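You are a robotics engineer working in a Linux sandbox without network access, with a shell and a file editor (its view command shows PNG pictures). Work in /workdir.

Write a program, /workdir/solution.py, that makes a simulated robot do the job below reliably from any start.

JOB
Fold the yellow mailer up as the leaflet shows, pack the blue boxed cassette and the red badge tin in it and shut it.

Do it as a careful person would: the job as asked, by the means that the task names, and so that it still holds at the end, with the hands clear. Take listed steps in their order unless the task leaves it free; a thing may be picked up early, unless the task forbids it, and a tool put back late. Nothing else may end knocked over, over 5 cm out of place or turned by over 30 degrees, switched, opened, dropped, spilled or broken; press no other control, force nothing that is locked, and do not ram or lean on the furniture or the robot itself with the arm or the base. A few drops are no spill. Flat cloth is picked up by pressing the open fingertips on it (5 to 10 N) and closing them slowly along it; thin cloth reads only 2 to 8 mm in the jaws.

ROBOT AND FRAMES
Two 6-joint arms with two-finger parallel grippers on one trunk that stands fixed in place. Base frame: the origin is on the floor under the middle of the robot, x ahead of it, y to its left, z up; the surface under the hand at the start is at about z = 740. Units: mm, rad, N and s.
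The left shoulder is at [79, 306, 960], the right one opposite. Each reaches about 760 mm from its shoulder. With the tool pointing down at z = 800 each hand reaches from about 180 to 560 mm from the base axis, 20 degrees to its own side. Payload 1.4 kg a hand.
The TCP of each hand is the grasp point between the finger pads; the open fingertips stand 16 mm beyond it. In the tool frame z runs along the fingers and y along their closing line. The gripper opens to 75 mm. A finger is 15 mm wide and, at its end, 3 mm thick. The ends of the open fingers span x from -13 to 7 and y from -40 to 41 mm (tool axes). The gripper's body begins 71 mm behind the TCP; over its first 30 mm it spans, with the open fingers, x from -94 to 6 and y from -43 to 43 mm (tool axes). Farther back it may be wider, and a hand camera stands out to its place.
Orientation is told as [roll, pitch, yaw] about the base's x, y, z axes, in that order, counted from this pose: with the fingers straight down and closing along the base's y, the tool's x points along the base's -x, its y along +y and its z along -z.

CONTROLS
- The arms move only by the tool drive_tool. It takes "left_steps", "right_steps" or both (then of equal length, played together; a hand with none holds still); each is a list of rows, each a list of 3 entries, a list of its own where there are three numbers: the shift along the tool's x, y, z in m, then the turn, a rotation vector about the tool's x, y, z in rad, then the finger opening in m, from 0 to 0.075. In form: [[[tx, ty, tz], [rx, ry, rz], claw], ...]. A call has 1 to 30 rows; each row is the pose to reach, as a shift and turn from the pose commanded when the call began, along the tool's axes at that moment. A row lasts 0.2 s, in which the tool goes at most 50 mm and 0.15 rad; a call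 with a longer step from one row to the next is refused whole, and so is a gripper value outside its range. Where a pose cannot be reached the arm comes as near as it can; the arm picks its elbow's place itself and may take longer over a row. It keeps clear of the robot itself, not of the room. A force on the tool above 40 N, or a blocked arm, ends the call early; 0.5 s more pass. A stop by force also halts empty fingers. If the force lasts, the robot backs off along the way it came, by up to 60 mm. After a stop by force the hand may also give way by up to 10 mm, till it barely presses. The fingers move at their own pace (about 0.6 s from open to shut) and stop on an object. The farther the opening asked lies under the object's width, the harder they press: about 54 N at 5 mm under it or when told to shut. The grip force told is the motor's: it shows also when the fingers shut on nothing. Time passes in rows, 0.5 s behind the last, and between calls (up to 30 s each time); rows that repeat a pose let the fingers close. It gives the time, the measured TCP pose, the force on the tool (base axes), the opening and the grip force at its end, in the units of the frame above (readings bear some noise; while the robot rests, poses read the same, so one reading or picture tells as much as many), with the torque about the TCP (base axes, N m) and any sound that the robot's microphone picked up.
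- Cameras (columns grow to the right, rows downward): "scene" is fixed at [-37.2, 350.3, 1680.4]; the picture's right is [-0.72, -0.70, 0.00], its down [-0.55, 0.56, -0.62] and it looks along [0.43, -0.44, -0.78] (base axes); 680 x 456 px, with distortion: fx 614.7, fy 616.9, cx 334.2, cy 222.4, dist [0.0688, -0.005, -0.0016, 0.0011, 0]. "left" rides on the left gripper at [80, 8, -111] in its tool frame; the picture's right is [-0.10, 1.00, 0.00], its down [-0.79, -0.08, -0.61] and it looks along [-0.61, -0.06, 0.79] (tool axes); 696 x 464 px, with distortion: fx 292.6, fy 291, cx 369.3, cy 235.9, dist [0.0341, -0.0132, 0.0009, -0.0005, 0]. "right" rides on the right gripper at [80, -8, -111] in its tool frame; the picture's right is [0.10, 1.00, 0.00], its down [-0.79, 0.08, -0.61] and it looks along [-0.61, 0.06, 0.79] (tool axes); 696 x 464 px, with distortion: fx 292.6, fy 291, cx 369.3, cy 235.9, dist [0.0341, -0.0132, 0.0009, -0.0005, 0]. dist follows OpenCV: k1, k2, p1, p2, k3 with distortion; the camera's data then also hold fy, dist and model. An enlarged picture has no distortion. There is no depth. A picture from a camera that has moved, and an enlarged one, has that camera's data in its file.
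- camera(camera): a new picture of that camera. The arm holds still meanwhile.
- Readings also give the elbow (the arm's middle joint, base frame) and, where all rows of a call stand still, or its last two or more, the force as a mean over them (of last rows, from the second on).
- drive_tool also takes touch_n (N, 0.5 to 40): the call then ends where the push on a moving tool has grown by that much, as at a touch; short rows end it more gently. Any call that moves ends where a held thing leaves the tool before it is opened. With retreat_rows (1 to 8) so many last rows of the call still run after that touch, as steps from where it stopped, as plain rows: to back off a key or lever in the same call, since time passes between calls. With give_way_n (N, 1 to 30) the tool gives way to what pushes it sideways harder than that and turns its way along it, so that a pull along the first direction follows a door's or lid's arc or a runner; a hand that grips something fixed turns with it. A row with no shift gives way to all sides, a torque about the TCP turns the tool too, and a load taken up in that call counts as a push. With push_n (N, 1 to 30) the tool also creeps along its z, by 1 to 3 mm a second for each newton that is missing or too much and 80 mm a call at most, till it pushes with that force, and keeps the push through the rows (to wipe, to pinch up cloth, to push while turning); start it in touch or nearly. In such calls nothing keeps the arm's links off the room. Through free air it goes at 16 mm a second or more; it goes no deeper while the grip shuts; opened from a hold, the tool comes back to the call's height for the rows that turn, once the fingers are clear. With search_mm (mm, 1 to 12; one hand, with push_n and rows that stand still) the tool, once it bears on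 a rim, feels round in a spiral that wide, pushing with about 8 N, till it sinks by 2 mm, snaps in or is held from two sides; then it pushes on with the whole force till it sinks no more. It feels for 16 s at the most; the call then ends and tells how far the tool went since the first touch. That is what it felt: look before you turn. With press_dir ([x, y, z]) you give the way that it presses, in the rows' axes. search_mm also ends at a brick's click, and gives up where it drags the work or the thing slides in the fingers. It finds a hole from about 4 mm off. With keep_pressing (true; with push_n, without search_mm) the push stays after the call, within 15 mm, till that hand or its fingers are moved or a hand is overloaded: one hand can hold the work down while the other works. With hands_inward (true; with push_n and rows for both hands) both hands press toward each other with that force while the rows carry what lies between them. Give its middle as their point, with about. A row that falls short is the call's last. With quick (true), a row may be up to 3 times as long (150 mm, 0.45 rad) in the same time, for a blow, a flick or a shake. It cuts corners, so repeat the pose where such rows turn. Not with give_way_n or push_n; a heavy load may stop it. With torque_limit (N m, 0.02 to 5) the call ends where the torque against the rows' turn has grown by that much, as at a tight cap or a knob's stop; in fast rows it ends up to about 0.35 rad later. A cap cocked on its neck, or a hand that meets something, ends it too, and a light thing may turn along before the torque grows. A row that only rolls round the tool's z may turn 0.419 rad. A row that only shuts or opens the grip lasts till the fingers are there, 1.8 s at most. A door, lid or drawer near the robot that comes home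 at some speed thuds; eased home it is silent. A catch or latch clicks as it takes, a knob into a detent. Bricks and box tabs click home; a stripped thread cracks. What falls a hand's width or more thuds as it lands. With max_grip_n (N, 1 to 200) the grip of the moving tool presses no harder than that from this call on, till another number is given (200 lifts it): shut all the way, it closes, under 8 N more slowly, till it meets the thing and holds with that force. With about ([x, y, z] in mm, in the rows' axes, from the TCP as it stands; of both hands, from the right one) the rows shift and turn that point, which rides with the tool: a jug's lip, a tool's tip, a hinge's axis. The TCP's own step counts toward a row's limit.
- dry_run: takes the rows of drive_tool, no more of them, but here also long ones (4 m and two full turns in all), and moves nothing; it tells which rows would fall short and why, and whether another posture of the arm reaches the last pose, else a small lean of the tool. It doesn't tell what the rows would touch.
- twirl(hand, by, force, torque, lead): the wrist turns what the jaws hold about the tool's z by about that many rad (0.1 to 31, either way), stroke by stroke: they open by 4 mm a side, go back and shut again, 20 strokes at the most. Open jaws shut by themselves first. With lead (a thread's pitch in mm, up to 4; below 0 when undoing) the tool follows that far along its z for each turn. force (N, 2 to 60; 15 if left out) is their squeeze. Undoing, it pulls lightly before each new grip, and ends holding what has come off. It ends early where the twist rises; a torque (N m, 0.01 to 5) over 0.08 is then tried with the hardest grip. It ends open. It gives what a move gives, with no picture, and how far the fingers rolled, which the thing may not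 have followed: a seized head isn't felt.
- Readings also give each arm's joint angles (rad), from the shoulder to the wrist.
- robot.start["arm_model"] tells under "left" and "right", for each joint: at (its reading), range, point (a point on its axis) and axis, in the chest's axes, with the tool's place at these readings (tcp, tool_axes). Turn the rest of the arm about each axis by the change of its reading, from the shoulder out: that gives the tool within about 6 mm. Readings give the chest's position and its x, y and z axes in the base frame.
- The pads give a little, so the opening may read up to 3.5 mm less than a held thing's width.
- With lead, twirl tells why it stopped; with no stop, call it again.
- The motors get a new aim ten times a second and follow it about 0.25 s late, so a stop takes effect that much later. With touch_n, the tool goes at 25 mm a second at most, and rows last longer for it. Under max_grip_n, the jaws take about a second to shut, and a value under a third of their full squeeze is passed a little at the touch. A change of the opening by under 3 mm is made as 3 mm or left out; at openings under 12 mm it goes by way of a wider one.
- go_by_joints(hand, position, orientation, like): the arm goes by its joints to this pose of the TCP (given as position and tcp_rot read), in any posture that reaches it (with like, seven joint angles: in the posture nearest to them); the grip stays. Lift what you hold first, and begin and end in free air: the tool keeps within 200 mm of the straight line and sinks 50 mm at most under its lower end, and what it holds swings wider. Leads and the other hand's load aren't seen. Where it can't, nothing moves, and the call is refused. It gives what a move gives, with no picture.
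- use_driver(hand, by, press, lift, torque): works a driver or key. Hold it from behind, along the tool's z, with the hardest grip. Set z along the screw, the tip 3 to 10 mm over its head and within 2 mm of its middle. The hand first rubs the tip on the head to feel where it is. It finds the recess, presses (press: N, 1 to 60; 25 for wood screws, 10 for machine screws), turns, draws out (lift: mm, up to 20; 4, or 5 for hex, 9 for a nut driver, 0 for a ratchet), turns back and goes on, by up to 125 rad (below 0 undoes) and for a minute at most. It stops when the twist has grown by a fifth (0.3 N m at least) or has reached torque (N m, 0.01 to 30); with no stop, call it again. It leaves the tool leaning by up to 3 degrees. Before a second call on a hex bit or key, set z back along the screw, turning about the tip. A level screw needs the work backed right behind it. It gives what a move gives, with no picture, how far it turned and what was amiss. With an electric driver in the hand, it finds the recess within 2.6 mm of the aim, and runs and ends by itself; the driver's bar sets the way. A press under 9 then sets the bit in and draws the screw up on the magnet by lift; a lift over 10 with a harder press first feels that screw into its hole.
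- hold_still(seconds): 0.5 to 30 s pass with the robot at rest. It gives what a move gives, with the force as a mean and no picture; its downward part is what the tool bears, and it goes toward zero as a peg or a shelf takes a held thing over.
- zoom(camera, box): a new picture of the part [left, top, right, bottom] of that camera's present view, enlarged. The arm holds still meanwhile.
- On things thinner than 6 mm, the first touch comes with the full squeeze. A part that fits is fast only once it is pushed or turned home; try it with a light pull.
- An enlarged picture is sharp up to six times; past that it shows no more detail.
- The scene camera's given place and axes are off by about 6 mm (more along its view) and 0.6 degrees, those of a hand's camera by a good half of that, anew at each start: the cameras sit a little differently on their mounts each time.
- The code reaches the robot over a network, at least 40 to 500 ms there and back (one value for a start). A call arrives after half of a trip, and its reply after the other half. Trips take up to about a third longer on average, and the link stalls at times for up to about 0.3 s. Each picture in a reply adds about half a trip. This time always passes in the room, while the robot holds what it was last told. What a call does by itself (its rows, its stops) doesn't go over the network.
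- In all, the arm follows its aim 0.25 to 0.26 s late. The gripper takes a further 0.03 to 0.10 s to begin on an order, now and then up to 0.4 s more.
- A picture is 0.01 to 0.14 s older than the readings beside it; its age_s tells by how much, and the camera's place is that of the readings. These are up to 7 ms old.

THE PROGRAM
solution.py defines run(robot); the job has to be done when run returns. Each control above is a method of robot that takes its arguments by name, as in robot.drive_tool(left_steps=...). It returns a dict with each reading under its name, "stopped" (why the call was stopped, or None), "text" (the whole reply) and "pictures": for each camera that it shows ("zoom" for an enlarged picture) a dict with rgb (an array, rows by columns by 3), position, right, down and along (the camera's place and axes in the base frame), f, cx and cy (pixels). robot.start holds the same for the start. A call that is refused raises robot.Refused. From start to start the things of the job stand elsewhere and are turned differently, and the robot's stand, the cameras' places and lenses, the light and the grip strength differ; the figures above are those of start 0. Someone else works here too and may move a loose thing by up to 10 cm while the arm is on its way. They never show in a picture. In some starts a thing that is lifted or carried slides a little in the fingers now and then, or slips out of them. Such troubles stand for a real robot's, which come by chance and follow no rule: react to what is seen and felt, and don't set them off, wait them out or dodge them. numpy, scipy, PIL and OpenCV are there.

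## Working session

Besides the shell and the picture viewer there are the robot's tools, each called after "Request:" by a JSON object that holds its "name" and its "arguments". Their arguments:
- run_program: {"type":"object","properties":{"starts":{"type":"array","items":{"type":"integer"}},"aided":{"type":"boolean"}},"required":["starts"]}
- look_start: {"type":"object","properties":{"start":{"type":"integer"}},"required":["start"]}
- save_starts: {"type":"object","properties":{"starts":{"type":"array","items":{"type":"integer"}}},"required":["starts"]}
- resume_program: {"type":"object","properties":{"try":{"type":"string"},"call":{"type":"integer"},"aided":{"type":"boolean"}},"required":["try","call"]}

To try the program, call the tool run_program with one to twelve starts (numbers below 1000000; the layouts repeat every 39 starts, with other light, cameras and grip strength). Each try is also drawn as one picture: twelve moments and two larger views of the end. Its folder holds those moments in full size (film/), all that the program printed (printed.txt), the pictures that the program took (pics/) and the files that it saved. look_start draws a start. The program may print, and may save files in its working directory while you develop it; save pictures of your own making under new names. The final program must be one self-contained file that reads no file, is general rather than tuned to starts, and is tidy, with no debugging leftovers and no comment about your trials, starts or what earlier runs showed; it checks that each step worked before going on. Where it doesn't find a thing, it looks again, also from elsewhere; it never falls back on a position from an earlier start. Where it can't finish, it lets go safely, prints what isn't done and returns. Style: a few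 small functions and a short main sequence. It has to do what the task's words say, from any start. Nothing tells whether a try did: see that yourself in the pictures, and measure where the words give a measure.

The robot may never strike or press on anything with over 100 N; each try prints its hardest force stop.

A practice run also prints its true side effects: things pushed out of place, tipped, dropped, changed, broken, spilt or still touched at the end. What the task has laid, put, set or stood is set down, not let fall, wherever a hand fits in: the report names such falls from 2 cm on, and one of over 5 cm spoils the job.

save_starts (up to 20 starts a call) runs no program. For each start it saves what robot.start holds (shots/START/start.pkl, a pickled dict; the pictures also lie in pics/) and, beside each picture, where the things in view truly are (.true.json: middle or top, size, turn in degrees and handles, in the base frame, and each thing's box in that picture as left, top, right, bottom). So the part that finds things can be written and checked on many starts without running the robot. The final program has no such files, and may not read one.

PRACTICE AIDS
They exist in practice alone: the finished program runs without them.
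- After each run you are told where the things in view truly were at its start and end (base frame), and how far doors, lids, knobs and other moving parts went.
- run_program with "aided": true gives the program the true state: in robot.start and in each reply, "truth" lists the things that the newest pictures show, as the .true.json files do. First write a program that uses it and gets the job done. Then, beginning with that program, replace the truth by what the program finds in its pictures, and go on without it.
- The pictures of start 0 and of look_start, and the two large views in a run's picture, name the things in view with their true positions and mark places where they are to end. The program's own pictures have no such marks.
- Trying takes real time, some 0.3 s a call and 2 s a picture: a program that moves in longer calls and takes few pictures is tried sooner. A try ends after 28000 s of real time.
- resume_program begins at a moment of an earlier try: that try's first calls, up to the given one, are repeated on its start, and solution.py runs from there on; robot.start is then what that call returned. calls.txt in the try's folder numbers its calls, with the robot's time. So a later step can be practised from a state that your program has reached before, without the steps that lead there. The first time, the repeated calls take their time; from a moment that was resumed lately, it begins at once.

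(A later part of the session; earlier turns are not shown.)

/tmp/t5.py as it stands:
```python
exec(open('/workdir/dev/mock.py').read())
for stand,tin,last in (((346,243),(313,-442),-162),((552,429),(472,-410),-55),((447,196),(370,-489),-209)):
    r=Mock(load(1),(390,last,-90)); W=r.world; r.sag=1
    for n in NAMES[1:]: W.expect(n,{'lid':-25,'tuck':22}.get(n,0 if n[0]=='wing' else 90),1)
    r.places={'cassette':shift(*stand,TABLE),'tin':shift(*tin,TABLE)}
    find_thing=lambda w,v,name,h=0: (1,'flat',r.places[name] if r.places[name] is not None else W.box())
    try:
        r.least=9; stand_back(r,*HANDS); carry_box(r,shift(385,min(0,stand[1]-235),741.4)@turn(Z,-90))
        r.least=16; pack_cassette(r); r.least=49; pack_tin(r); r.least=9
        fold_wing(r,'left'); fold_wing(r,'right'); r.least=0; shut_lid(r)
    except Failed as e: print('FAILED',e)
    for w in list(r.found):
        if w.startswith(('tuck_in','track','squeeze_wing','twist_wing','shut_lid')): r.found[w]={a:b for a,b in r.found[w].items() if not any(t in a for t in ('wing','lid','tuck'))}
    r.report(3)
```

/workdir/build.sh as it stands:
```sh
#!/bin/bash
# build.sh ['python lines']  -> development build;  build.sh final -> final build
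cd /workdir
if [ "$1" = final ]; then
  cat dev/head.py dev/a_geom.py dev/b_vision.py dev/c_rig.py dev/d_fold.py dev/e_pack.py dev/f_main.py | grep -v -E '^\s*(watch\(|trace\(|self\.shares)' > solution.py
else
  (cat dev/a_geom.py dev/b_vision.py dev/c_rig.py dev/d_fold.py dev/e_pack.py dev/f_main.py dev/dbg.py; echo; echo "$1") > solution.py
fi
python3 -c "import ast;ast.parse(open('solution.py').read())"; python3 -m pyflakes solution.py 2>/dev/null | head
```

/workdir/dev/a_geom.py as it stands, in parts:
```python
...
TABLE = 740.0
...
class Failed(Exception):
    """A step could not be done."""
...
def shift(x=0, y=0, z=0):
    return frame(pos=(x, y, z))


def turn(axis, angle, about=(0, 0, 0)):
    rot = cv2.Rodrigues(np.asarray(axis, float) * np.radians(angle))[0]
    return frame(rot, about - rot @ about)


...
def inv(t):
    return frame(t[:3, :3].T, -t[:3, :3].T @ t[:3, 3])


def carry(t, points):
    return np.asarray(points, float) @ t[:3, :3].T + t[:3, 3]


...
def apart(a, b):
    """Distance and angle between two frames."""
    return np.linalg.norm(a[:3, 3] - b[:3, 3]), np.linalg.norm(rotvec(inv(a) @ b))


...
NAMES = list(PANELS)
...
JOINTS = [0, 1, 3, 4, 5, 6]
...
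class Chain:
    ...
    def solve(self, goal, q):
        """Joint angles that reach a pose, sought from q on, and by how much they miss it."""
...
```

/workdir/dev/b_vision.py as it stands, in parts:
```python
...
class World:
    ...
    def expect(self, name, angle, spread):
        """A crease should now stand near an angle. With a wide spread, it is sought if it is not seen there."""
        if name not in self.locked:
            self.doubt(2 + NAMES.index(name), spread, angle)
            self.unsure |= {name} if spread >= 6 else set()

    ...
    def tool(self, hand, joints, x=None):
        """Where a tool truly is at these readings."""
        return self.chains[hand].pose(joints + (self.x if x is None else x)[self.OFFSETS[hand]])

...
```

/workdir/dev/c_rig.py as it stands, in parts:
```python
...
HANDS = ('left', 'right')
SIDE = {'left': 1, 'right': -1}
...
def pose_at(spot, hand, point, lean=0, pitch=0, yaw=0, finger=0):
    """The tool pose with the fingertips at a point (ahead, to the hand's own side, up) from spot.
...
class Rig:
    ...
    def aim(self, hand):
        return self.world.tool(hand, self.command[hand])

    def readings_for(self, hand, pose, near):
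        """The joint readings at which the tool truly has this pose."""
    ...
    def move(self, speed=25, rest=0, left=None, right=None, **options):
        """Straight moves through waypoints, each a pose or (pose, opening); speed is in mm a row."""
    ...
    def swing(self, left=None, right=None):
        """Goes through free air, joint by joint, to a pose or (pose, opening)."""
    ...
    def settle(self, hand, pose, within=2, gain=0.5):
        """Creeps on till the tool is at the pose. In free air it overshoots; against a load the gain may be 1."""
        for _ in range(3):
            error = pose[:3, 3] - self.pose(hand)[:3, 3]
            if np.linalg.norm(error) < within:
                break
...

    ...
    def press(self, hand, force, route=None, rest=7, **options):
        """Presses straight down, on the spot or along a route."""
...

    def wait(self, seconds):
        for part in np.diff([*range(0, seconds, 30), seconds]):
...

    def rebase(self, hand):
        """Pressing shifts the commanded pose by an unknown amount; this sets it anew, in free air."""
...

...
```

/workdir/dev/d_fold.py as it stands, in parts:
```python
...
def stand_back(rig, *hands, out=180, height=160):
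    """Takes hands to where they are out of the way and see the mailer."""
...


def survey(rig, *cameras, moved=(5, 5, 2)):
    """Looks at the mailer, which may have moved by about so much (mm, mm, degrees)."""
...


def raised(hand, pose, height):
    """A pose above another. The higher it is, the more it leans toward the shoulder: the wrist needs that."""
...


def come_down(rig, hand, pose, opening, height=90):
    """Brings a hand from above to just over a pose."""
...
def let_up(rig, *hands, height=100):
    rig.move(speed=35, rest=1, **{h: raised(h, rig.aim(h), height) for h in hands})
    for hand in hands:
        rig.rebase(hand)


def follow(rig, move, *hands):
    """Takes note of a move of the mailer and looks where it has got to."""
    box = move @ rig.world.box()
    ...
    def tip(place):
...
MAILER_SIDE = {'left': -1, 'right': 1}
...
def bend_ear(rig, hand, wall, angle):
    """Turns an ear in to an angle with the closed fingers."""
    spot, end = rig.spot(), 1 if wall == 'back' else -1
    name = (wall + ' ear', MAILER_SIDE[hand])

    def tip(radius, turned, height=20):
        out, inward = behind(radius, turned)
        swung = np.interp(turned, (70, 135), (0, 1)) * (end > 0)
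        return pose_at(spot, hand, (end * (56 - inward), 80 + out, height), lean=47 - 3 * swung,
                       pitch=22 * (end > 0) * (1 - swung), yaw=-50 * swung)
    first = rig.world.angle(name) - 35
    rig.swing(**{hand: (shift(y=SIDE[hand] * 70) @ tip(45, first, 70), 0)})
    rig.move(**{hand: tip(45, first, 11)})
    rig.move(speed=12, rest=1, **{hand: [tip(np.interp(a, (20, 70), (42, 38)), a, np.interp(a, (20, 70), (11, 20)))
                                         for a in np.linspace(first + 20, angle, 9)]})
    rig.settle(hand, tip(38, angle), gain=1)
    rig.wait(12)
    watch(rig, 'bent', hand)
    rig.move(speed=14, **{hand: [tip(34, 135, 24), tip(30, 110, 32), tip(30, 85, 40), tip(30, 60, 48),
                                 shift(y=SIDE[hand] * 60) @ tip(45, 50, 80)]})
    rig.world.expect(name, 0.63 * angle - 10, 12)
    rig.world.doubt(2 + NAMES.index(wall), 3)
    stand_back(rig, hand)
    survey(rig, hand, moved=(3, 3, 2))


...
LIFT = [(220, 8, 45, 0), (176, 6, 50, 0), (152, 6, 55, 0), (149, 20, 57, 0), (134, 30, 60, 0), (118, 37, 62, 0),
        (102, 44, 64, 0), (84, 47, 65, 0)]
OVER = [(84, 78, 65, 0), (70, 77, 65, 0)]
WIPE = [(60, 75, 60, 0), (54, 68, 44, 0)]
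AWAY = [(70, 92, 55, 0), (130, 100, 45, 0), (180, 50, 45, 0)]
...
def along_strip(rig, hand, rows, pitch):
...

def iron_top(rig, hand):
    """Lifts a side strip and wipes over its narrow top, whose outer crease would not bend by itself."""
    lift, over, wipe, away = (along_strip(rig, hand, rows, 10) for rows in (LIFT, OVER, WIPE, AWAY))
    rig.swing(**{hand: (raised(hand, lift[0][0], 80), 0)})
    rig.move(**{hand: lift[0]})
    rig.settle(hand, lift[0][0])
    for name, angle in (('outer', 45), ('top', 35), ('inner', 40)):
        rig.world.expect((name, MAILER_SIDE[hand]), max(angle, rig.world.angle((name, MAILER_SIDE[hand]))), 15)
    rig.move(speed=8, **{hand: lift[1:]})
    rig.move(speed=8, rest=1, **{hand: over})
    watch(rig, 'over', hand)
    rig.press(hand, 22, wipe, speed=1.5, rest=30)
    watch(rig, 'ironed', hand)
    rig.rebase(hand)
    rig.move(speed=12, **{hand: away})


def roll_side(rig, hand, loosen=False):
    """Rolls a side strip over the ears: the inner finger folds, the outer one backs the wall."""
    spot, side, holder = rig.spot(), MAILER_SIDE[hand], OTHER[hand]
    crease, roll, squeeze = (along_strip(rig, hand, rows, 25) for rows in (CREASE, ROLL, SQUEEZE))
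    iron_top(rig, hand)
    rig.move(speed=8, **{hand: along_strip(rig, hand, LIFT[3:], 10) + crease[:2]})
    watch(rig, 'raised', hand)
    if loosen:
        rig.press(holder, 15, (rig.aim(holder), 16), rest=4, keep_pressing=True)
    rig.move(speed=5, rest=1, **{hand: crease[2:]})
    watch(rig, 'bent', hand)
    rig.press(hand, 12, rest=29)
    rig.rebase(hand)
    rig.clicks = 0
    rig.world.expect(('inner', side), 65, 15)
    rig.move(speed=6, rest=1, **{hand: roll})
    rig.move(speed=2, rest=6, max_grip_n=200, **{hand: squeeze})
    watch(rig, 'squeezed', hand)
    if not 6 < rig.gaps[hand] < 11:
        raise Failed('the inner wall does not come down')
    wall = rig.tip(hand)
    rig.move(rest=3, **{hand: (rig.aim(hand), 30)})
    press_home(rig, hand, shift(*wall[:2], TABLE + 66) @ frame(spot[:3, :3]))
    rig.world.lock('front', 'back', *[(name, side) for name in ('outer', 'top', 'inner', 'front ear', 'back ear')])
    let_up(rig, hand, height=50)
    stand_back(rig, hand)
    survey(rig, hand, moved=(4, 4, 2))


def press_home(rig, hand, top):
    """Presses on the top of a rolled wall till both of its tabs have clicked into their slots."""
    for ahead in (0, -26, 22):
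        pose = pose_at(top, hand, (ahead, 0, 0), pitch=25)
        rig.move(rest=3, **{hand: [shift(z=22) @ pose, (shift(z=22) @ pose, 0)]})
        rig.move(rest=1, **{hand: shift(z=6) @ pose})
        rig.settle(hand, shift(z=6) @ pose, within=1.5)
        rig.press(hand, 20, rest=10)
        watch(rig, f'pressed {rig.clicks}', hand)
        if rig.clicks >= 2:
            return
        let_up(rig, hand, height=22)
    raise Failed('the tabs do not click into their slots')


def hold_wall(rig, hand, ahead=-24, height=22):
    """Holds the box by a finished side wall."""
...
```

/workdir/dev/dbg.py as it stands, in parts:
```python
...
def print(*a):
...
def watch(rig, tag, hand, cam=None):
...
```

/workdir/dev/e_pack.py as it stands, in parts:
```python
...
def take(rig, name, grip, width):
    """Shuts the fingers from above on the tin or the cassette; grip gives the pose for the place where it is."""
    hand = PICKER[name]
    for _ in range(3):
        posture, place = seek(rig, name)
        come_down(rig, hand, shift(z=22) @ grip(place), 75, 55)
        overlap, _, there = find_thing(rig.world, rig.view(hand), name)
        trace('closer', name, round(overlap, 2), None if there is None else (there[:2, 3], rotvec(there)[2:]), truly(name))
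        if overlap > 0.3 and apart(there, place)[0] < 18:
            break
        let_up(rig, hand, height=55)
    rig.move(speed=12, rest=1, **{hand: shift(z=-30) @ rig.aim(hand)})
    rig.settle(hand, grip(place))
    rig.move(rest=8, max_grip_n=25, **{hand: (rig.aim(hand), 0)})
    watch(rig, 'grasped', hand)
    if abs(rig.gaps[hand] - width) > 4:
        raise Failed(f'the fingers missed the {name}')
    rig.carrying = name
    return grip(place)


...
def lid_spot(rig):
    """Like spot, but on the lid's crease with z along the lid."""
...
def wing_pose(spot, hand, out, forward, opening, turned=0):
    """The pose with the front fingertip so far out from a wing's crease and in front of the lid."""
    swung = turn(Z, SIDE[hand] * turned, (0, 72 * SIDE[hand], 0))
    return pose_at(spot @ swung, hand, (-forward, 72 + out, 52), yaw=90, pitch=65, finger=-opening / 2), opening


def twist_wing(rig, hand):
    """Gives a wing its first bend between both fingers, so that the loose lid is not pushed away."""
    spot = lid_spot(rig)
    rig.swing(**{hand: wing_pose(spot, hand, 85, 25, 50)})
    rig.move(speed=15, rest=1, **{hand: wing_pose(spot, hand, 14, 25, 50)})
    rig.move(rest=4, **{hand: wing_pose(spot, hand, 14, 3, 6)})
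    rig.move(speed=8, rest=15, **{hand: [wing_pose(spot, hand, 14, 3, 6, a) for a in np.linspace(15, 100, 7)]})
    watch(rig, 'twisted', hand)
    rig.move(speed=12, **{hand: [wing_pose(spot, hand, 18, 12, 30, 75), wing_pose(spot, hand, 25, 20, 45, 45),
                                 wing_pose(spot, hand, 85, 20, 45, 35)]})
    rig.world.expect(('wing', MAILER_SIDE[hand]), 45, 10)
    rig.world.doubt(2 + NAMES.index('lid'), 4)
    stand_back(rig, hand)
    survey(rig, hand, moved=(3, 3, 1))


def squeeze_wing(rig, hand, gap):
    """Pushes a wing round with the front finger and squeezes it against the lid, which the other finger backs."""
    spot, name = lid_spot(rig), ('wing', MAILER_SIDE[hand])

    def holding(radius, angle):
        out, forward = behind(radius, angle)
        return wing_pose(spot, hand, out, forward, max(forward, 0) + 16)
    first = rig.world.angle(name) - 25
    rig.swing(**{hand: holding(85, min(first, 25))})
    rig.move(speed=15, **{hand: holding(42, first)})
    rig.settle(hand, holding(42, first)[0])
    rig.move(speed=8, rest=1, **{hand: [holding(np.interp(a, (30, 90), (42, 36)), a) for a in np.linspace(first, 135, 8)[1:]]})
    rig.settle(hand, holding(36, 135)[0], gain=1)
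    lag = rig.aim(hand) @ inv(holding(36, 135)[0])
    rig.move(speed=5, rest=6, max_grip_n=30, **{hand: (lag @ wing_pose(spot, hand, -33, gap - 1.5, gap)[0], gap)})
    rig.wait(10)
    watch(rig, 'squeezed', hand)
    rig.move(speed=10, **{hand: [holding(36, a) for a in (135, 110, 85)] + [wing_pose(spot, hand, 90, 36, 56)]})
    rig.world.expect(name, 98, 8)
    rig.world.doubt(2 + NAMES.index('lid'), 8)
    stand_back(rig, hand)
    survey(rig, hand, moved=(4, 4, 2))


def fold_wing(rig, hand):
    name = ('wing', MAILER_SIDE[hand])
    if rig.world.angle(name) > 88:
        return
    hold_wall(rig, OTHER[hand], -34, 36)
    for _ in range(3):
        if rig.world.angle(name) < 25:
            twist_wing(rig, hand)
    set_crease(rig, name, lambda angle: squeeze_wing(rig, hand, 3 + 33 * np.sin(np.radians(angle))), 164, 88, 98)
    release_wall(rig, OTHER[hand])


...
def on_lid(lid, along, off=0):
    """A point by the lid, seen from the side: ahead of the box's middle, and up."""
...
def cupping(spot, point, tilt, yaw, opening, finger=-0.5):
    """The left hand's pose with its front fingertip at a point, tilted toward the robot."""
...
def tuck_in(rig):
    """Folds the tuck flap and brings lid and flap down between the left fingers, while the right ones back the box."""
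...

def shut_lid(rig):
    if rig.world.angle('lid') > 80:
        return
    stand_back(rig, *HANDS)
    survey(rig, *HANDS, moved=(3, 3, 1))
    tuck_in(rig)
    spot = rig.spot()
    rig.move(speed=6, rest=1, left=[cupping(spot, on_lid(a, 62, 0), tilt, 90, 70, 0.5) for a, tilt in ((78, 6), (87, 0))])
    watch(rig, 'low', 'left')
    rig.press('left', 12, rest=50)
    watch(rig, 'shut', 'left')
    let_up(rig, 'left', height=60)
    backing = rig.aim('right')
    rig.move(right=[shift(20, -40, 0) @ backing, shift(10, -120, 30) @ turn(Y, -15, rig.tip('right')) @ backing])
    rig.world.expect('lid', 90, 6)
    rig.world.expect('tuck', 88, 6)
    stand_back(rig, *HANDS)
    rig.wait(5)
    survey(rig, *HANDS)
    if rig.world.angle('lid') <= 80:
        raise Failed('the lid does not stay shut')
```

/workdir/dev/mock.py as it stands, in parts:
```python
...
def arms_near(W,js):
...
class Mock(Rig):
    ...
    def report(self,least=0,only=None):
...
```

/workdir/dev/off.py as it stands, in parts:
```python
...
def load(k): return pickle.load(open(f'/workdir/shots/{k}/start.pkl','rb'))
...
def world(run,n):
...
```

```bash
cd /workdir && cat > /tmp/t7.py <<'E'
exec(open('/workdir/dev/mock.py').read())
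def margin(r,hand,pose):
    ch=r.world.chains[hand]; q,miss=ch.solve(pose,ch.zero)
    m=np.minimum(q-ch.limits[0],ch.limits[1]-q)
    return f'J{JOINTS[m.argmin()]+1}:{m.min():.0f}'+(f'!{miss:.0f}' if miss>1 else '')
for x,yaw in ((385,-90),(398,-95),(398,-85)):
  for lid in (-22,-35):
    r=Mock(load(1),(x,0,yaw)); W=r.world
    for n in NAMES[1:]: W.expect(n,{'lid':lid,'tuck':22}.get(n,0 if n[0]=='wing' else 90),1)
    spot=lid_spot(r); h='left'
    def wp(out,forward,opening,turned=0,pitch=65,yaw=90):
        swung = turn(Z, SIDE[h] * turned, (0, 72 * SIDE[h], 0))
        return pose_at(spot @ swung, h, (-forward, 72 + out, 52), yaw=yaw, pitch=pitch, finger=-opening / 2)
    for p,y in ((75,90),(65,75),(65,105)):
      print(x,yaw,lid,p,y,[margin(r,h,wp(*a,pitch=p,yaw=y)) for a in ((85,25,50),(70,25,50),(14,25,50),(14,3,6,50),(14,3,6,100),(85,20,45,35),(90,36,56),(0,40,56),(-33,15,16))])
E
python3 /tmp/t7.py | tr -d "'"
```

```text
385 -90 -22 75 90 [J5:6, J5:13, J6:12, J4:40, J6:46, J4:37, J5:4, J6:12, J6:14]
385 -90 -22 65 75 [J6:27, J6:27, J6:29, J4:51, J6:44, J4:41, J6:27, J6:30, J6:33]
385 -90 -22 65 105 [J5:0!39, J5:0!41, J5:0!26, J6:49, J4:59, J6:31, J5:0!41, J5:0!12, J5:0!6]
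385 -90 -35 75 90 [J5:0!15, J5:0!8, J6:10, J4:55, J6:56, J6:38, J5:0!15, J6:10, J6:11]
385 -90 -35 65 75 [J6:27, J6:27, J6:27, J4:68, J5:29, J6:57, J5:26, J6:28, J6:29]
385 -90 -35 65 105 [J5:0!50, J5:0!60, J5:0!37, J6:46, J5:63, J6:30, J5:0!58, J5:0!32, J5:0!27]
398 -95 -22 75 90 [J5:0!21, J5:0!12, J6:12, J4:48, J6:51, J6:35, J5:0!20, J6:12, J6:12]
398 -95 -22 65 75 [J6:27, J6:27, J6:28, J4:57, J6:46, J4:49, J6:27, J6:28, J6:30]
398 -95 -22 65 105 [J7:0!51, J5:0!38, J5:0!31, J6:46, J4:62, J6:29, J4:0!43, J5:0!35, J5:0!21]
398 -95 -35 75 90 [J5:0!41, J5:0!34, J5:0!13, J6:57, J6:59, J6:35, J5:0!31, J5:2, J6:10]
398 -95 -35 65 75 [J5:9, J5:14, J6:27, J5:69, J5:32, J6:54, J5:9, J6:27, J6:28]
398 -95 -35 65 105 [J5:0!55, J5:0!55, J5:7!48, J6:43, J5:62, J6:30, J5:0!55, J5:6!44, J5:5!44]
398 -85 -22 75 90 [J6:13, J6:12, J6:13, J4:39, J6:44, J4:33, J6:13, J6:14, J6:16]
398 -85 -22 65 75 [J6:28, J6:28, J6:31, J4:51, J5:40, J4:38, J6:27, J6:32, J6:35]
398 -85 -22 65 105 [J5:0!28, J5:0!23, J5:0!5, J6:53, J4:61, J6:33, J5:0!25, J5:3, J5:10]
398 -85 -35 75 90 [J5:3, J5:11, J6:10, J4:53, J6:54, J6:41, J5:2, J6:11, J6:12]
398 -85 -35 65 75 [J6:27, J6:27, J6:28, J4:67, J5:24, J4:56, J6:27, J6:29, J6:30]
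398 -85 -35 65 105 [J5:0!51, J4:0!42, J5:0!40, J6:48, J5:61, J6:31, J5:0!43, J5:0!34, J5:0!10]
```

```bash
cd /workdir && cp -r dev bak/dev_062 && python3 - <<'E'
import re
p='dev/d_fold.py'; s=open(p).read()
s=s.replace("""    first = rig.world.angle(name) - 35
    rig.swing(**{hand: (shift(y=SIDE[hand] * 70) @ tip(45, first, 70), 0)})
    rig.move(**{hand: tip(45, first, 11)})
""","""    first, clear = rig.world.angle(name) - 35, 60 if end > 0 else 45
    rig.swing(**{hand: (shift(y=SIDE[hand] * 70) @ tip(clear, first, 70), 0)})
    rig.move(**{hand: tip(clear, first, 11)})
""")
s=s.replace("OVER = [(84, 78, 65, 0), (70, 77, 65, 0)]","OVER = [(87, 56, 65, 0), (87, 86, 65, 0), (76, 84, 65, 0), (69, 78, 65, 0)]")
old=s[s.index("def iron_top"):s.index("def roll_side")]
new='''def lift_strip(rig, hand):
    lift = along_strip(rig, hand, LIFT, 10)
    rig.swing(**{hand: (raised(hand, lift[0][0], 80), 0)})
    rig.move(**{hand: lift[0]})
    rig.settle(hand, lift[0][0])
    for name, angle in (('outer', 45), ('top', 35), ('inner', 40)):
        rig.world.expect((name, MAILER_SIDE[hand]), max(angle, rig.world.angle((name, MAILER_SIDE[hand]))), 15)
    rig.move(speed=8, **{hand: lift[1:]})


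def iron_top(rig, hand):
    """Wipes over the narrow top of a lifted strip, whose outer crease would not bend by itself."""
    over, wipe, away, back = (along_strip(rig, hand, rows, 10) for rows in (OVER, WIPE, AWAY, LIFT[3:]))
    for _ in range(3):
        rig.move(speed=8, rest=1, **{hand: over})
        watch(rig, 'over', hand)
        rig.press(hand, 22, wipe, speed=1.5, rest=30)
        watch(rig, 'ironed', hand)
        _, out, height = carry(inv(rig.spot()), rig.tip(hand))
        rig.rebase(hand)
        rig.move(speed=12, **{hand: away})
        rig.move(speed=8, **{hand: back})
        if abs(out) < 46 and 25 < height < 58:
            return


'''
s=s.replace(old,new)
s=s.replace("""    iron_top(rig, hand)
    rig.move(speed=8, **{hand: along_strip(rig, hand, LIFT[3:], 10) + crease[:2]})
    watch(rig, 'raised', hand)
    if loosen:
        rig.press(holder, 15, (rig.aim(holder), 16), rest=4, keep_pressing=True)
    rig.move(speed=5""","""    lift_strip(rig, hand)
    if loosen:
        rig.press(holder, 15, (rig.aim(holder), 16), rest=4, keep_pressing=True)
    iron_top(rig, hand)
    rig.move(speed=8, **{hand: crease[:2]})
    watch(rig, 'raised', hand)
    rig.move(speed=5""")
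s=s.replace("""        if rig.clicks >= 2:
            return
        let_up(rig, hand, height=22)
""","""        rig.rebase(hand)
        if rig.clicks >= 2:
            return
        rig.move(**{hand: shift(z=22) @ pose})
""")
open(p,'w').write(s)

p='dev/e_pack.py'; s=open(p).read()
s=s.replace("""        if overlap > 0.3 and apart(there, place)[0] < 18:
            break
""","""        if overlap > 0.3 and apart(there, place)[0] < 18:
            place = there if overlap > 0.8 else place
            break
""")
s=s.replace("""    rig.move(speed=12, rest=1, **{hand: shift(z=-30) @ rig.aim(hand)})
    rig.settle(hand, grip(place))""","""    rig.move(speed=12, rest=1, **{hand: lag @ grip(place)})
    rig.settle(hand, grip(place))""")
s=s.replace("""        come_down(rig, hand, shift(z=22) @ grip(place), 75, 55)
""","""        come_down(rig, hand, shift(z=22) @ grip(place), 75, 55)
        lag = rig.aim(hand) @ inv(shift(z=30) @ grip(place))
""")
s=s.replace("""    return pose_at(spot @ swung, hand, (-forward, 72 + out, 52), yaw=90, pitch=65, finger=-opening / 2), opening""",
"""    yaw = np.interp(out, (-20, 14, 85), (90, 82, 72))
    return pose_at(spot @ swung, hand, (-forward, 72 + out, 52), yaw=yaw, pitch=65, finger=-opening / 2), opening""")
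s=s.replace("for a in np.linspace(15, 100, 7)]","for a in np.linspace(12, 95, 7)]")
s=s.replace("np.sin(np.radians(angle))), 164, 88, 98)","np.sin(np.radians(angle))), 156, 88, 95)")
s=s.replace("rig.world.expect(name, 98, 8)","rig.world.expect(name, 95, 8)")
open(p,'w').write(s)
E
sed -i 's/carry_box(r,shift(385,min(0,stand\[1\]-235),741.4)@turn(Z,-90))/carry_box(r,shift(385,min(0,stand[1]-235),741.4)@turn(Z,-90))/' /tmp/t5.py
cat /tmp/t6.py; python3 /tmp/t5.py | cut -c1-170
```

```text
exec(open('/workdir/dev/mock.py').read())
for stand,x,last in (((346,243),375,-162),((552,429),395,-55),((447,196),375,-209),((447,196),410,-229)):
    r=Mock(load(1),(x,last,-90),stand); W=r.world; r.sag=1; r.holder=None
    for n in NAMES[1:]: W.expect(n,{'lid':-25,'tuck':22}.get(n,{'wing':0,'outer':0,'top':0,'inner':25}.get(n[0],90)),1)
    print(x,last)
    try:
        r.least=0; stand_back(r,*HANDS); hold_ears(r,'left'); r.least=8.5; roll_side(r,'right',True); let_up(r,'left'); stand_back(r,'left')
        hold_wall(r,'right'); r.least=0; r.least=8.5; roll_side(r,'left')
    except Failed as e: print('FAILED',e)
    for w in list(r.found):
        r.found[w]={a:b for a,b in r.found[w].items() if not any(t in a for t in ('inner','outer','top','finger/'))}
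    r.report(-10)
carry_box:96 r:finger/topR=4 r:finger/innerR=5 r:finger/topL=5 r:finger/innerL=5
twist_wing:172<fold_wing:213 ARMS hand-hand=110
track:128<tuck_in:270 r:finger/back=3 ARMS hand-fore=144
let_up:53<shut_lid:286 l:finger/tuck=9 l:body/tuck=6
time 295.0 pics 16
carry_box:96 r:finger/topR=5 r:finger/innerR=5
twist_wing:172<fold_wing:213 ARMS hand-hand=110
track:128<tuck_in:270 r:finger/back=3 ARMS hand-fore=144
let_up:53<shut_lid:286 l:finger/tuck=9 l:body/tuck=6
time 296.7 pics 16
carry_box:96 r:finger/topR=5 r:finger/innerR=5 r:finger/front earL=5 r:finger/topL=5 r:finger/innerL=5
twist_wing:172<fold_wing:213 ARMS hand-hand=108
twist_wing:174<fold_wing:213 ARMS hand-hand=123
track:128<tuck_in:270 r:finger/back=3 ARMS hand-fore=136 l:J5=-0
shut_lid:282 ARMS hand-fore=144
shut_lid:284 ARMS hand-fore=144
let_up:53<shut_lid:286 l:finger/tuck=9 l:body/tuck=6
time 296.40000000000003 pics 16
```

```bash
cd /workdir && cat > /tmp/t8.py <<'E'
exec(open('/workdir/dev/mock.py').read())
r=Mock(load(1),(385,0,-90)); W=r.world; r.sag=1
for n in NAMES[1:]: W.expect(n,{'lid':-28,'tuck':22}.get(n,0 if n[0]=='wing' else 90),1)
r.least=9; stand_back(r,*HANDS); hold_wall(r,'right',-34,36)
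q0=r.command['left']; spot=lid_spot(r); p=wing_pose(spot,'left',85,25,50)[0]
q1=r.readings_for('left',p,W.chains['left'].zero); print(q0,q1)
for q in np.linspace(q0,q1,6): print(W.tool('left',q)[:3,3], min(arms_near(W,{'left':q,'right':r.joints['right']})))
r.report(-10)
twist_wing(r,'left'); r.report(-10); squeeze_wing(r,'left',16); r.report(-10)
E
python3 /tmp/t8.py | cut -c1-220; sed -n 170,176p dev/e_pack.py; python3 /tmp/t6.py | cut -c1-150 | head -40
```

```text
[  5.   10.3 113.2  48.   60.7   8.6] [ -0.4  39.5  91.6  44.1  30.4 -53.3]
[345.1 187.8 914.9] (np.float64(294.34028002554135), 'hand', 'hand')
[366.6 185.1 907. ] (np.float64(296.32990581298253), 'hand', 'hand')
[389.5 182.9 896.8] (np.float64(301.2932093336267), 'hand', 'hand')
[413.4 180.9 884.8] (np.float64(309.04459797725264), 'hand', 'hand')
[437.8 179.1 871.5] (np.float64(319.29598862666904), 'hand', 'hand')
[462.4 177.5 857.6] (np.float64(331.69712218541906), 'hand', 'hand')
come_down:36<hold_wall:447 r:camera/shelf=2
hold_wall:448 r:finger/outerR=-1 r:finger/topR=-1 r:finger/innerR=-1
hold_wall:451 r:finger/outerR=-1 r:finger/topR=-1 r:finger/innerR=-1
time 10.5 pics 1
twist_wing:171 l:finger/wingL=1
twist_wing:172 l:finger/wingL=8 ARMS hand-hand=119
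twist_wing:174 l:finger/wingL=-2
time 31.6 pics 2
squeeze_wing:193 l:finger/wingL=7
squeeze_wing:196 l:finger/wingL=11 l:finger/lid=-1 l:finger/tuck=-0 l:body/wingL=-2
squeeze_wing:199 l:finger/wingL=8
time 58.800000000000004 pics 3
    rig.move(speed=15, rest=1, **{hand: wing_pose(spot, hand, 14, 25, 50)})
    rig.move(rest=4, **{hand: wing_pose(spot, hand, 14, 3, 6)})
    rig.move(speed=8, rest=15, **{hand: [wing_pose(spot, hand, 14, 3, 6, a) for a in np.linspace(12, 95, 7)]})
    watch(rig, 'twisted', hand)
    rig.move(speed=12, **{hand: [wing_pose(spot, hand, 18, 12, 30, 75), wing_pose(spot, hand, 25, 20, 45, 45),
                                 wing_pose(spot, hand, 85, 20, 45, 35)]})
    rig.world.expect(('wing', MAILER_SIDE[hand]), 45, 10)
375 -162
hold_ears:349 l:body/lid=3 l:body/wingL=3
hold_ears:346 l:body/lid=-0 l:body/wingL=1
roll_side:416 ARMS hand-hand=116
roll_side:421 ARMS hand-hand=123
press_home:433<roll_side:422 ARMS hand-hand=124
time 286.3 pics 4
395 -55
hold_ears:349 l:body/lid=3 l:body/wingL=3
hold_ears:346 l:body/lid=-0 l:body/wingL=1
roll_side:415 ARMS hand-hand=122
roll_side:416 ARMS hand-hand=112
roll_side:421 ARMS hand-hand=118
press_home:433<roll_side:422 ARMS hand-hand=120
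time 286.90000000000003 pics 4
375 -209
hold_ears:349 l:body/lid=3 l:body/wingL=3
hold_ears:346 l:body/lid=-0 l:body/wingL=1
roll_side:416 ARMS hand-hand=121
lift_strip:376<roll_side:403 l:body/cassette=-9
time 286.5 pics 4
410 -229
FAILED the left hand cannot reach [ 424. -149.  778.]
time 4.0 pics 0
```

```bash
cd /workdir && sed -i 's/np.linspace(12, 95, 7)/np.linspace(12, 92, 7)/' dev/e_pack.py; ls -d runs/055*; tail -n 8 runs/055*/log.txt | cut -c1-250
```

```text
runs/055_start1
   backer [ 59.2 -12.8  46. ] [-4.  -0.6  2.5] [10.9, 1.0, -2.1]
[578] track l tips [-44. -17.  70.  -1. -18.  82.] aim-pose [ 9. -5.  1.] F [-2. -2.  6.] gap 45.1 lid=75 tuck=112 wingR=101 wingL=88 [('yell', [386.0, -11.0, 742.0], -90.0, 0), ('blue', [403.0, -2.0, 752.0], -90.0, 180), ('red ', [390.0, -12.0, 769.
[580] free l tips [-66. -22.  86.   4. -22.  90.] aim-pose [-10.   4.  -4.] F [-3.  4.  2.] gap 70.1 lid=63 tuck=104 wingR=101 wingL=88 [('yell', [382.0, -12.0, 741.0], -90.0, 0), ('blue', [399.0, -3.0, 751.0], -90.0, 180), ('red ', [386.0, -13.0, 76
[582] low l tips [-73. -22.  71.  -3. -23.  73.] aim-pose [-6.  4. -4.] F [1. 0. 6.] gap 70.1 lid=82 tuck=96 wingR=101 wingL=89 [('yell', [382.0, -12.0, 741.0], -90.0, 0), ('blue', [399.0, -3.0, 751.0], -90.0, 180), ('red ', [386.0, -13.0, 769.0], -1
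[584] shut l tips [-73. -21.  60.  -3. -21.  62.] aim-pose [-7.  3.  6.] F [-2.  1. 14.] gap 70.1 lid=92 tuck=88 wingR=101 wingL=89 [('yell', [382.0, -12.0, 741.0], -90.0, 0), ('blue', [399.0, -3.0, 751.0], -90.0, 180), ('red ', [386.0, -13.0, 769.0]
[587] up l tips [-80. -16. 107. -10. -16. 113.] aim-pose [ 0. -0.  0.] F [-1.  1. -1.] gap 70.1 lid=92 tuck=88 wingR=101 wingL=89 [('yell', [382.0, -12.0, 741.0], -90.0, 0), ('blue', [399.0, -3.0, 751.0], -90.0, 180), ('red ', [386.0, -13.0, 769.0], 
[591] fit3 lr found [393 634] box [371.7  -3.4 -89.3] err [-10.3   8.6   0.7] tilt 0 front 89/89 back 89/91 lid 86/92! tuck 86/88 wingR 97/101 outerR 90/90 topR 91/90 innerR 90/89 back earL 90/90 wingL 88/89 outerL 90/90 topL 87/87 innerL 91/93
[593] end l tips [-32. 148. 176. -29. 213. 140.] aim-pose [-3. -2.  2.] F [ 6. -0. -0.] gap 74.9 lid=92 tuck=88 wingR=101 wingL=89 [('yell', [382.0, -12.0, 741.0], -90.0, 0), ('blue', [399.0, -3.0, 751.0], -90.0, 180)]
```

```bash
cd /workdir && python3 - <<'E'
p='dev/e_pack.py'; s=open(p).read()
old=s[s.index("def shut_lid"):]
new='''def lower_lid(rig):
    tuck_in(rig)
    spot = rig.spot()
    rig.move(speed=6, rest=1, left=[cupping(spot, on_lid(a, 62, 0), tilt, 90, 70, 0.5) for a, tilt in ((78, 6), (87, 0))])
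    watch(rig, 'low', 'left')
    rig.press('left', 12, rest=25)
    watch(rig, 'shut', 'left')
    let_up(rig, 'left', height=60)
    backing = rig.aim('right')
    rig.move(right=[shift(20, -40, 0) @ backing, shift(10, -120, 30) @ turn(Y, -15, rig.tip('right')) @ backing])
    rig.world.expect('lid', 88, 6)
    rig.world.expect('tuck', 88, 6)
    stand_back(rig, *HANDS)
    survey(rig, *HANDS)


def shut_lid(rig):
    """Lowers the lid and presses it home; the height of the fingertips tells whether it is right down."""
    stand_back(rig, *HANDS)
    survey(rig, *HANDS, moved=(3, 3, 1))
    if rig.world.angle('lid') < 72:
        lower_lid(rig)
    if rig.world.angle('lid') < 72:
        raise Failed('the lid springs open')
    come_down(rig, 'left', pose_at(rig.spot(), 'left', (-28, 0, 78), lean=10), 0, 50)
    rig.press('left', 18, rest=50)
    watch(rig, 'home', 'left')
    height = rig.tip('left')[2] - TABLE
    let_up(rig, 'left', height=70)
    rig.world.expect('lid', 90 - 0.7 * (height - 62), 6)
    stand_back(rig, *HANDS)
    rig.wait(5)
    survey(rig, *HANDS)
    if height > 69 or rig.world.angle('lid') < 83:
        raise Failed('the lid does not stay right down')
'''
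s=s.replace(old,new); open(p,'w').write(s)
E
python3 /tmp/t5.py | cut -c1-170 | head -12; ./build.sh "WATCH=True"
```

```text
FAILED the lid does not stay right down
carry_box:96 r:finger/topR=4 r:finger/innerR=5 r:finger/topL=5 r:finger/innerL=5
twist_wing:172<fold_wing:213 ARMS hand-hand=117
track:128<tuck_in:270 r:finger/back=3 ARMS hand-fore=144
lower_lid:278<shut_lid:296 l:finger/tuck=10 l:body/tuck=20
lower_lid:280<shut_lid:296 l:body/tuck=20
let_up:53<lower_lid:282 l:finger/tuck=9 l:body/tuck=6
time 309.70000000000005 pics 18
FAILED the lid does not stay right down
carry_box:96 r:finger/topR=5 r:finger/innerR=5
twist_wing:172<fold_wing:213 ARMS hand-hand=117
track:128<tuck_in:270 r:finger/back=3 ARMS hand-fore=144
```

Request:
{"name": "run_program", "arguments": {"starts": [0,2,4,6,7,8,9,11,12,13,14,17], "aided": true}}

```text
start 0: the program ran to its end; ended at 1286 s after 641 calls; force stops 5, the hardest at 48 N; side effects: none; picture: runs/063_start0/film.png
truly, at the start (base frame, mm): yellow mailer middle [363.0, -133.0, 741.0], turned -58.0 degrees; blue boxed cassette middle [447.0, 196.0, 783.0], turned -91.0 degrees; yellow mailer inside top [367.0, -130.0, 743.0], turned -58.0 degrees; red badge tin middle [370.0, -445.0, 749.0], turned -152.0 degrees; yellow mailer right front ear middle [347.0, -264.0, 741.0], turned to -0.0 degrees (shut 90.0, open 0.0); yellow mailer right wall top middle [441.0, -258.0, 741.0], turned to 0.0 degrees (shut 90.0, open 0.0); yellow mailer right outer wall middle [423.0, -229.0, 741.0], turned to -0.0 degrees (shut 90.0, open 0.0); yellow mailer right inner wall middle [459.0, -286.0, 741.0], turned to 0.0 degrees (shut 90.0, open 0.0); yellow mailer front wall middle [292.0, -177.0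, 741.0], turned to 0.0 degrees (shut 90.0, open 0.0); yellow mailer right back ear middle [489.0, -177.0, 741.0], turned to 0.0 degrees (shut 90.0, open 0.0); cassette stand middle [447.0, 196.0, 750.0], turned -91.0 degrees; yellow mailer left front ear middle [238.0, -88.0, 741.0], turned to -0.0 degrees (shut 90.0, open 0.0); yellow mailer back wall middle [435.0, -88.0, 741.0], turned to -0.0 degrees (shut 90.0, open 0.0); yellow mailer left outer wall middle [303.0, -36.0, 741.0], turned to -0.0 degrees (shut 90.0, open 0.0); yellow mailer right lid wing middle [556.0, -124.0, 741.0], turned to 0.0 degrees (shut 90.0, open 0.0); order slip middle [520.0, 680.0, 880.0], its own corners [[415.0, 754.0, 880.0], [415.0, 606.0, 880.0], [625.0, 606.0, 880.0], [625.0, 754.0, 880.0]], 99% lying open
truly, at the end (base frame, mm): yellow mailer middle [430.0, -104.0, 741.0], turned -83.0 degrees; blue boxed cassette middle [447.0, 196.0, 783.0], turned -91.0 degrees; red badge tin middle [360.0, -444.0, 749.0], turned -148.0 degrees; yellow mailer right inner wall middle [441.0, -198.0, 817.0], turned to 27.2 degrees (shut 90.0, open 0.0); yellow mailer right wall top middle [444.0, -222.0, 794.0], turned to 57.5 degrees (shut 90.0, open 0.0); yellow mailer left front ear middle [390.0, -29.0, 771.0], turned to 92.2 degrees (shut 90.0, open 0.0); yellow mailer right front ear middle [408.0, -184.0, 771.0], turned to 96.8 degrees (shut 90.0, open 0.0); yellow mailer right outer wall middle [442.0, -205.0, 766.0], turned to 53.1 degrees (shut 90.0, open 0.0); yellow mailer left back ear middle [454.0, -21.0, 773.0], turned to 91.5 degrees (shut 90.0, open 0.0); yellow mailer front wall middle [375.0, -110.0, 772.0], turned to 88.2 degrees (shut 90.0, open 0.0); yellow mailer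 right back ear middle [473.0, -180.0, 773.0], turned to 89.0 degrees (shut 90.0, open 0.0); yellow mailer right lid wing middle [532.0, -187.0, 845.0], turned to 0.5 degrees (shut 90.0, open 0.0); yellow mailer left outer wall middle [417.0, 10.0, 742.0], turned to 0.2 degrees (shut 90.0, open 0.0); yellow mailer left lid wing middle [511.0, 1.0, 845.0], turned to -0.4 degrees (shut 90.0, open 0.0); yellow mailer back wall middle [487.0, -97.0, 772.0], turned to 83.3 degrees (shut 90.0, open 0.0); yellow mailer left wall top middle [413.0, 43.0, 742.0], turned to 0.0 degrees (shut 90.0, open 0.0)
truly, parts that move: yellow mailer right front ear turns from 90 (shut) to 0 (open) degrees: -0 at the start, -32.1 to 162.2 on the way, 96.8 at the end; yellow mailer right wall top turns from 90 (shut) to 0 (open) degrees: 0 at the start, -0.3 to 98.6 on the way, 57.5 at the end; yellow mailer right outer wall turns from 90 (shut) to 0 (open) degrees: -0 at the start, -0.1 to 93.1 on the way, 53.1 at the end; yellow mailer right inner wall turns from 90 (shut) to 0 (open) degrees: 0 at the start, 0 to 63.1 on the way, 27.2 at the end; yellow mailer front wall turns from 90 (shut) to 0 (open) degrees: 0 at the start, 0 to 147.9 on the way, 88.2 at the end; yellow mailer right back ear turns from 90 (shut) to 0 (open) degrees: 0 at the start, -48.6 to 154.2 on the way, 89 at the end; yellow mailer left front ear turns from 90 (shut) to 0 (open) degrees: -0 at the start, -32.1 to 154.4 on the way, 92.2 at the end; yellow mailer back wall turns from 90 (shut) to 0 (open) degrees: -0 at the start, -0 to 152 on the way, 83.3 at the end
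Stopped: stopped in row 15 (right hand): the force on the tool passed its limit at 44 N (the readings are from after the stop); the commanded pose is now the measured one. Not done: rolling the right wall

start 2: the program ran to its end; ended at 1320 s after 696 calls; force stops 1, the hardest at 40 N; side effects: none; picture: runs/063_start2/film.png
truly, at the start (base frame, mm): yellow mailer middle [376.0, 76.0, 741.0], turned -71.0 degrees; blue boxed cassette middle [451.0, 380.0, 783.0], turned -90.0 degrees; yellow mailer inside top [380.0, 77.0, 743.0], turned -71.0 degrees; red badge tin middle [403.0, -278.0, 749.0], turned 153.0 degrees; yellow mailer left front ear middle [264.0, 148.0, 741.0], turned to -0.0 degrees (shut 90.0, open 0.0); yellow mailer left outer wall middle [339.0, 184.0, 741.0], turned to -0.0 degrees (shut 90.0, open 0.0); yellow mailer left wall top middle [329.0, 216.0, 741.0], turned to 0.0 degrees (shut 90.0, open 0.0); yellow mailer left inner wall middle [318.0, 248.0, 741.0], turned to 0.0 degrees (shut 90.0, open 0.0); yellow mailer front wall middle [296.0, 49.0, 741.0], turned to 0.0 degrees (shut 90.0, open 0.0); yellow mailer left back ear middle [422.0, 201.0, 741.0], turned to 0.0 degrees (shut 90.0, open 0.0); yellow mailer right front ear middle [330.0, -49.0, 741.0], turned to -0.0 degrees (shut 90.0, open 0.0); yellow mailer back wall middle [456.0, 103.0, 741.0], turned to -0.0 degrees (shut 90.0, open 0.0); yellow mailer right outer wall middle [412.0, -32.0, 741.0], turned to -0.0 degrees (shut 90.0, open 0.0); yellow mailer right wall top middle [423.0, -64.0, 741.0], turned to 0.0 degrees (shut 90.0, open 0.0); yellow mailer left lid wing middle [505.0, 219.0, 741.0], turned to 0.0 degrees (shut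 90.0, open 0.0); yellow mailer right inner wall middle [433.0, -96.0, 741.0], turned to 0.0 degrees (shut 90.0, open 0.0)
truly, at the end (base frame, mm): yellow mailer middle [356.0, 29.0, 741.0], turned -78.0 degrees; blue boxed cassette middle [372.0, 33.0, 751.0], turned -78.0 degrees; yellow mailer inside top [360.0, 30.0, 743.0], turned -78.0 degrees; red badge tin middle [371.0, 32.0, 769.0], turned -155.0 degrees; yellow mailer left lid wing middle [382.0, 127.0, 856.0], turned to 33.0 degrees (shut 90.0, open 0.0); yellow mailer right lid wing middle [418.0, -49.0, 856.0], turned to 40.4 degrees (shut 90.0, open 0.0); yellow mailer left wall top middle [339.0, 107.0, 803.0], turned to 90.3 degrees (shut 90.0, open 0.0); yellow mailer left outer wall middle [338.0, 110.0, 772.0], turned to 89.5 degrees (shut 90.0, open 0.0); yellow mailer left inner wall middle [340.0, 103.0, 772.0], turned to 89.0 degrees (shut 90.0, open 0.0); yellow mailer left back ear middle [369.0, 114.0, 771.0], turned to 89.5 degrees (shut 90.0, open 0.0); yellow mailer left front ear middle [310.0, 101.0, 771.0], turned to 89.5 degrees (shut 90.0, open 0.0); yellow mailer right wall top middle [374.0, -50.0, 802.0], turned to 92.7 degrees (shut 90.0, open 0.0); yellow mailer tuck flap middle [392.0, 37.0, 915.0], turned to 75.6 degrees (shut 90.0, open 0.0); yellow mailer right back ear middle [403.0, -43.0, 771.0], turned to 89.5 degrees (shut 90.0, open 0.0); yellow mailer right outer wall middle [374.0, -53.0, 772.0], turned to 89.6 degrees (shut 90.0, open 0.0); yellow mailer lid middle [413.0, 41.0, 855.0], turned to -4.4 degrees (shut 90.0, open 0.0)
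truly, parts that move: yellow mailer left front ear turns from 90 (shut) to 0 (open) degrees: -0 at the start, -27.9 to 154.3 on the way, 89.5 at the end; yellow mailer left outer wall turns from 90 (shut) to 0 (open) degrees: -0 at the start, -0.1 to 90.7 on the way, 89.5 at the end; yellow mailer left wall top turns from 90 (shut) to 0 (open) degrees: 0 at the start, -1.1 to 99 on the way, 90.3 at the end; yellow mailer left inner wall turns from 90 (shut) to 0 (open) degrees: 0 at the start, 0 to 109.6 on the way, 89 at the end; yellow mailer front wall turns from 90 (shut) to 0 (open) degrees: 0 at the start, 0 to 146.7 on the way, 90 at the end; yellow mailer left back ear turns from 90 (shut) to 0 (open) degrees: 0 at the start, -46.1 to 153.6 on the way, 89.5 at the end; yellow mailer right front ear turns from 90 (shut) to 0 (open) degrees: -0 at the start, -29.1 to 172 on the way, 89.5 at the end; yellow mailer back wall turns from 90 (shut) to 0 (open) degrees: -0 at the start, -0 to 151.6 on the way, 91.2 at the end
Stopped: the right hand cannot reach [454. -26. 773.]. Not done: shutting the lid

start 4: the program ran to its end; ended at 1205 s after 672 calls; force stops 4, the hardest at 49 N; side effects: none; picture: runs/063_start4/film.png
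truly, at the start (base frame, mm): yellow mailer middle [367.0, -10.0, 741.0], turned -101.0 degrees; blue boxed cassette middle [406.0, 311.0, 783.0], turned -90.0 degrees; yellow mailer inside top [371.0, -10.0, 743.0], turned -101.0 degrees; red badge tin middle [371.0, -336.0, 749.0], turned 162.0 degrees; yellow mailer left front ear middle [304.0, 108.0, 741.0], turned to -0.0 degrees (shut 90.0, open 0.0); yellow mailer left outer wall middle [388.0, 102.0, 741.0], turned to -0.0 degrees (shut 90.0, open 0.0); yellow mailer left wall top middle [394.0, 136.0, 741.0], turned to 0.0 degrees (shut 90.0, open 0.0); yellow mailer left inner wall middle [401.0, 168.0, 741.0], turned to 0.0 degrees (shut 90.0, open 0.0); yellow mailer front wall middle [284.0, 6.0, 741.0], turned to 0.0 degrees (shut 90.0, open 0.0); yellow mailer right wall top middle [339.0, -155.0, 741.0], turned to 0.0 degrees (shut 90.0, open 0.0); yellow mailer right inner wall middle [333.0, -188.0, 741.0], turned to 0.0 degrees (shut 90.0, open 0.0); yellow mailer right outer wall middle [346.0, -122.0, 741.0], turned to -0.0 degrees (shut 90.0, open 0.0); yellow mailer right front ear middle [266.0, -96.0, 741.0], turned to -0.0 degrees (shut 90.0, open 0.0); yellow mailer left back ear middle [468.0, 77.0, 741.0], turned to 0.0 degrees (shut 90.0, open 0.0); yellow mailer right back ear middle [429.0, -127.0, 741.0], turned to 0.0 degrees (shut 90.0, open 0.0); cassette stand middle [406.0, 311.0, 750.0], turned -90.0 degrees
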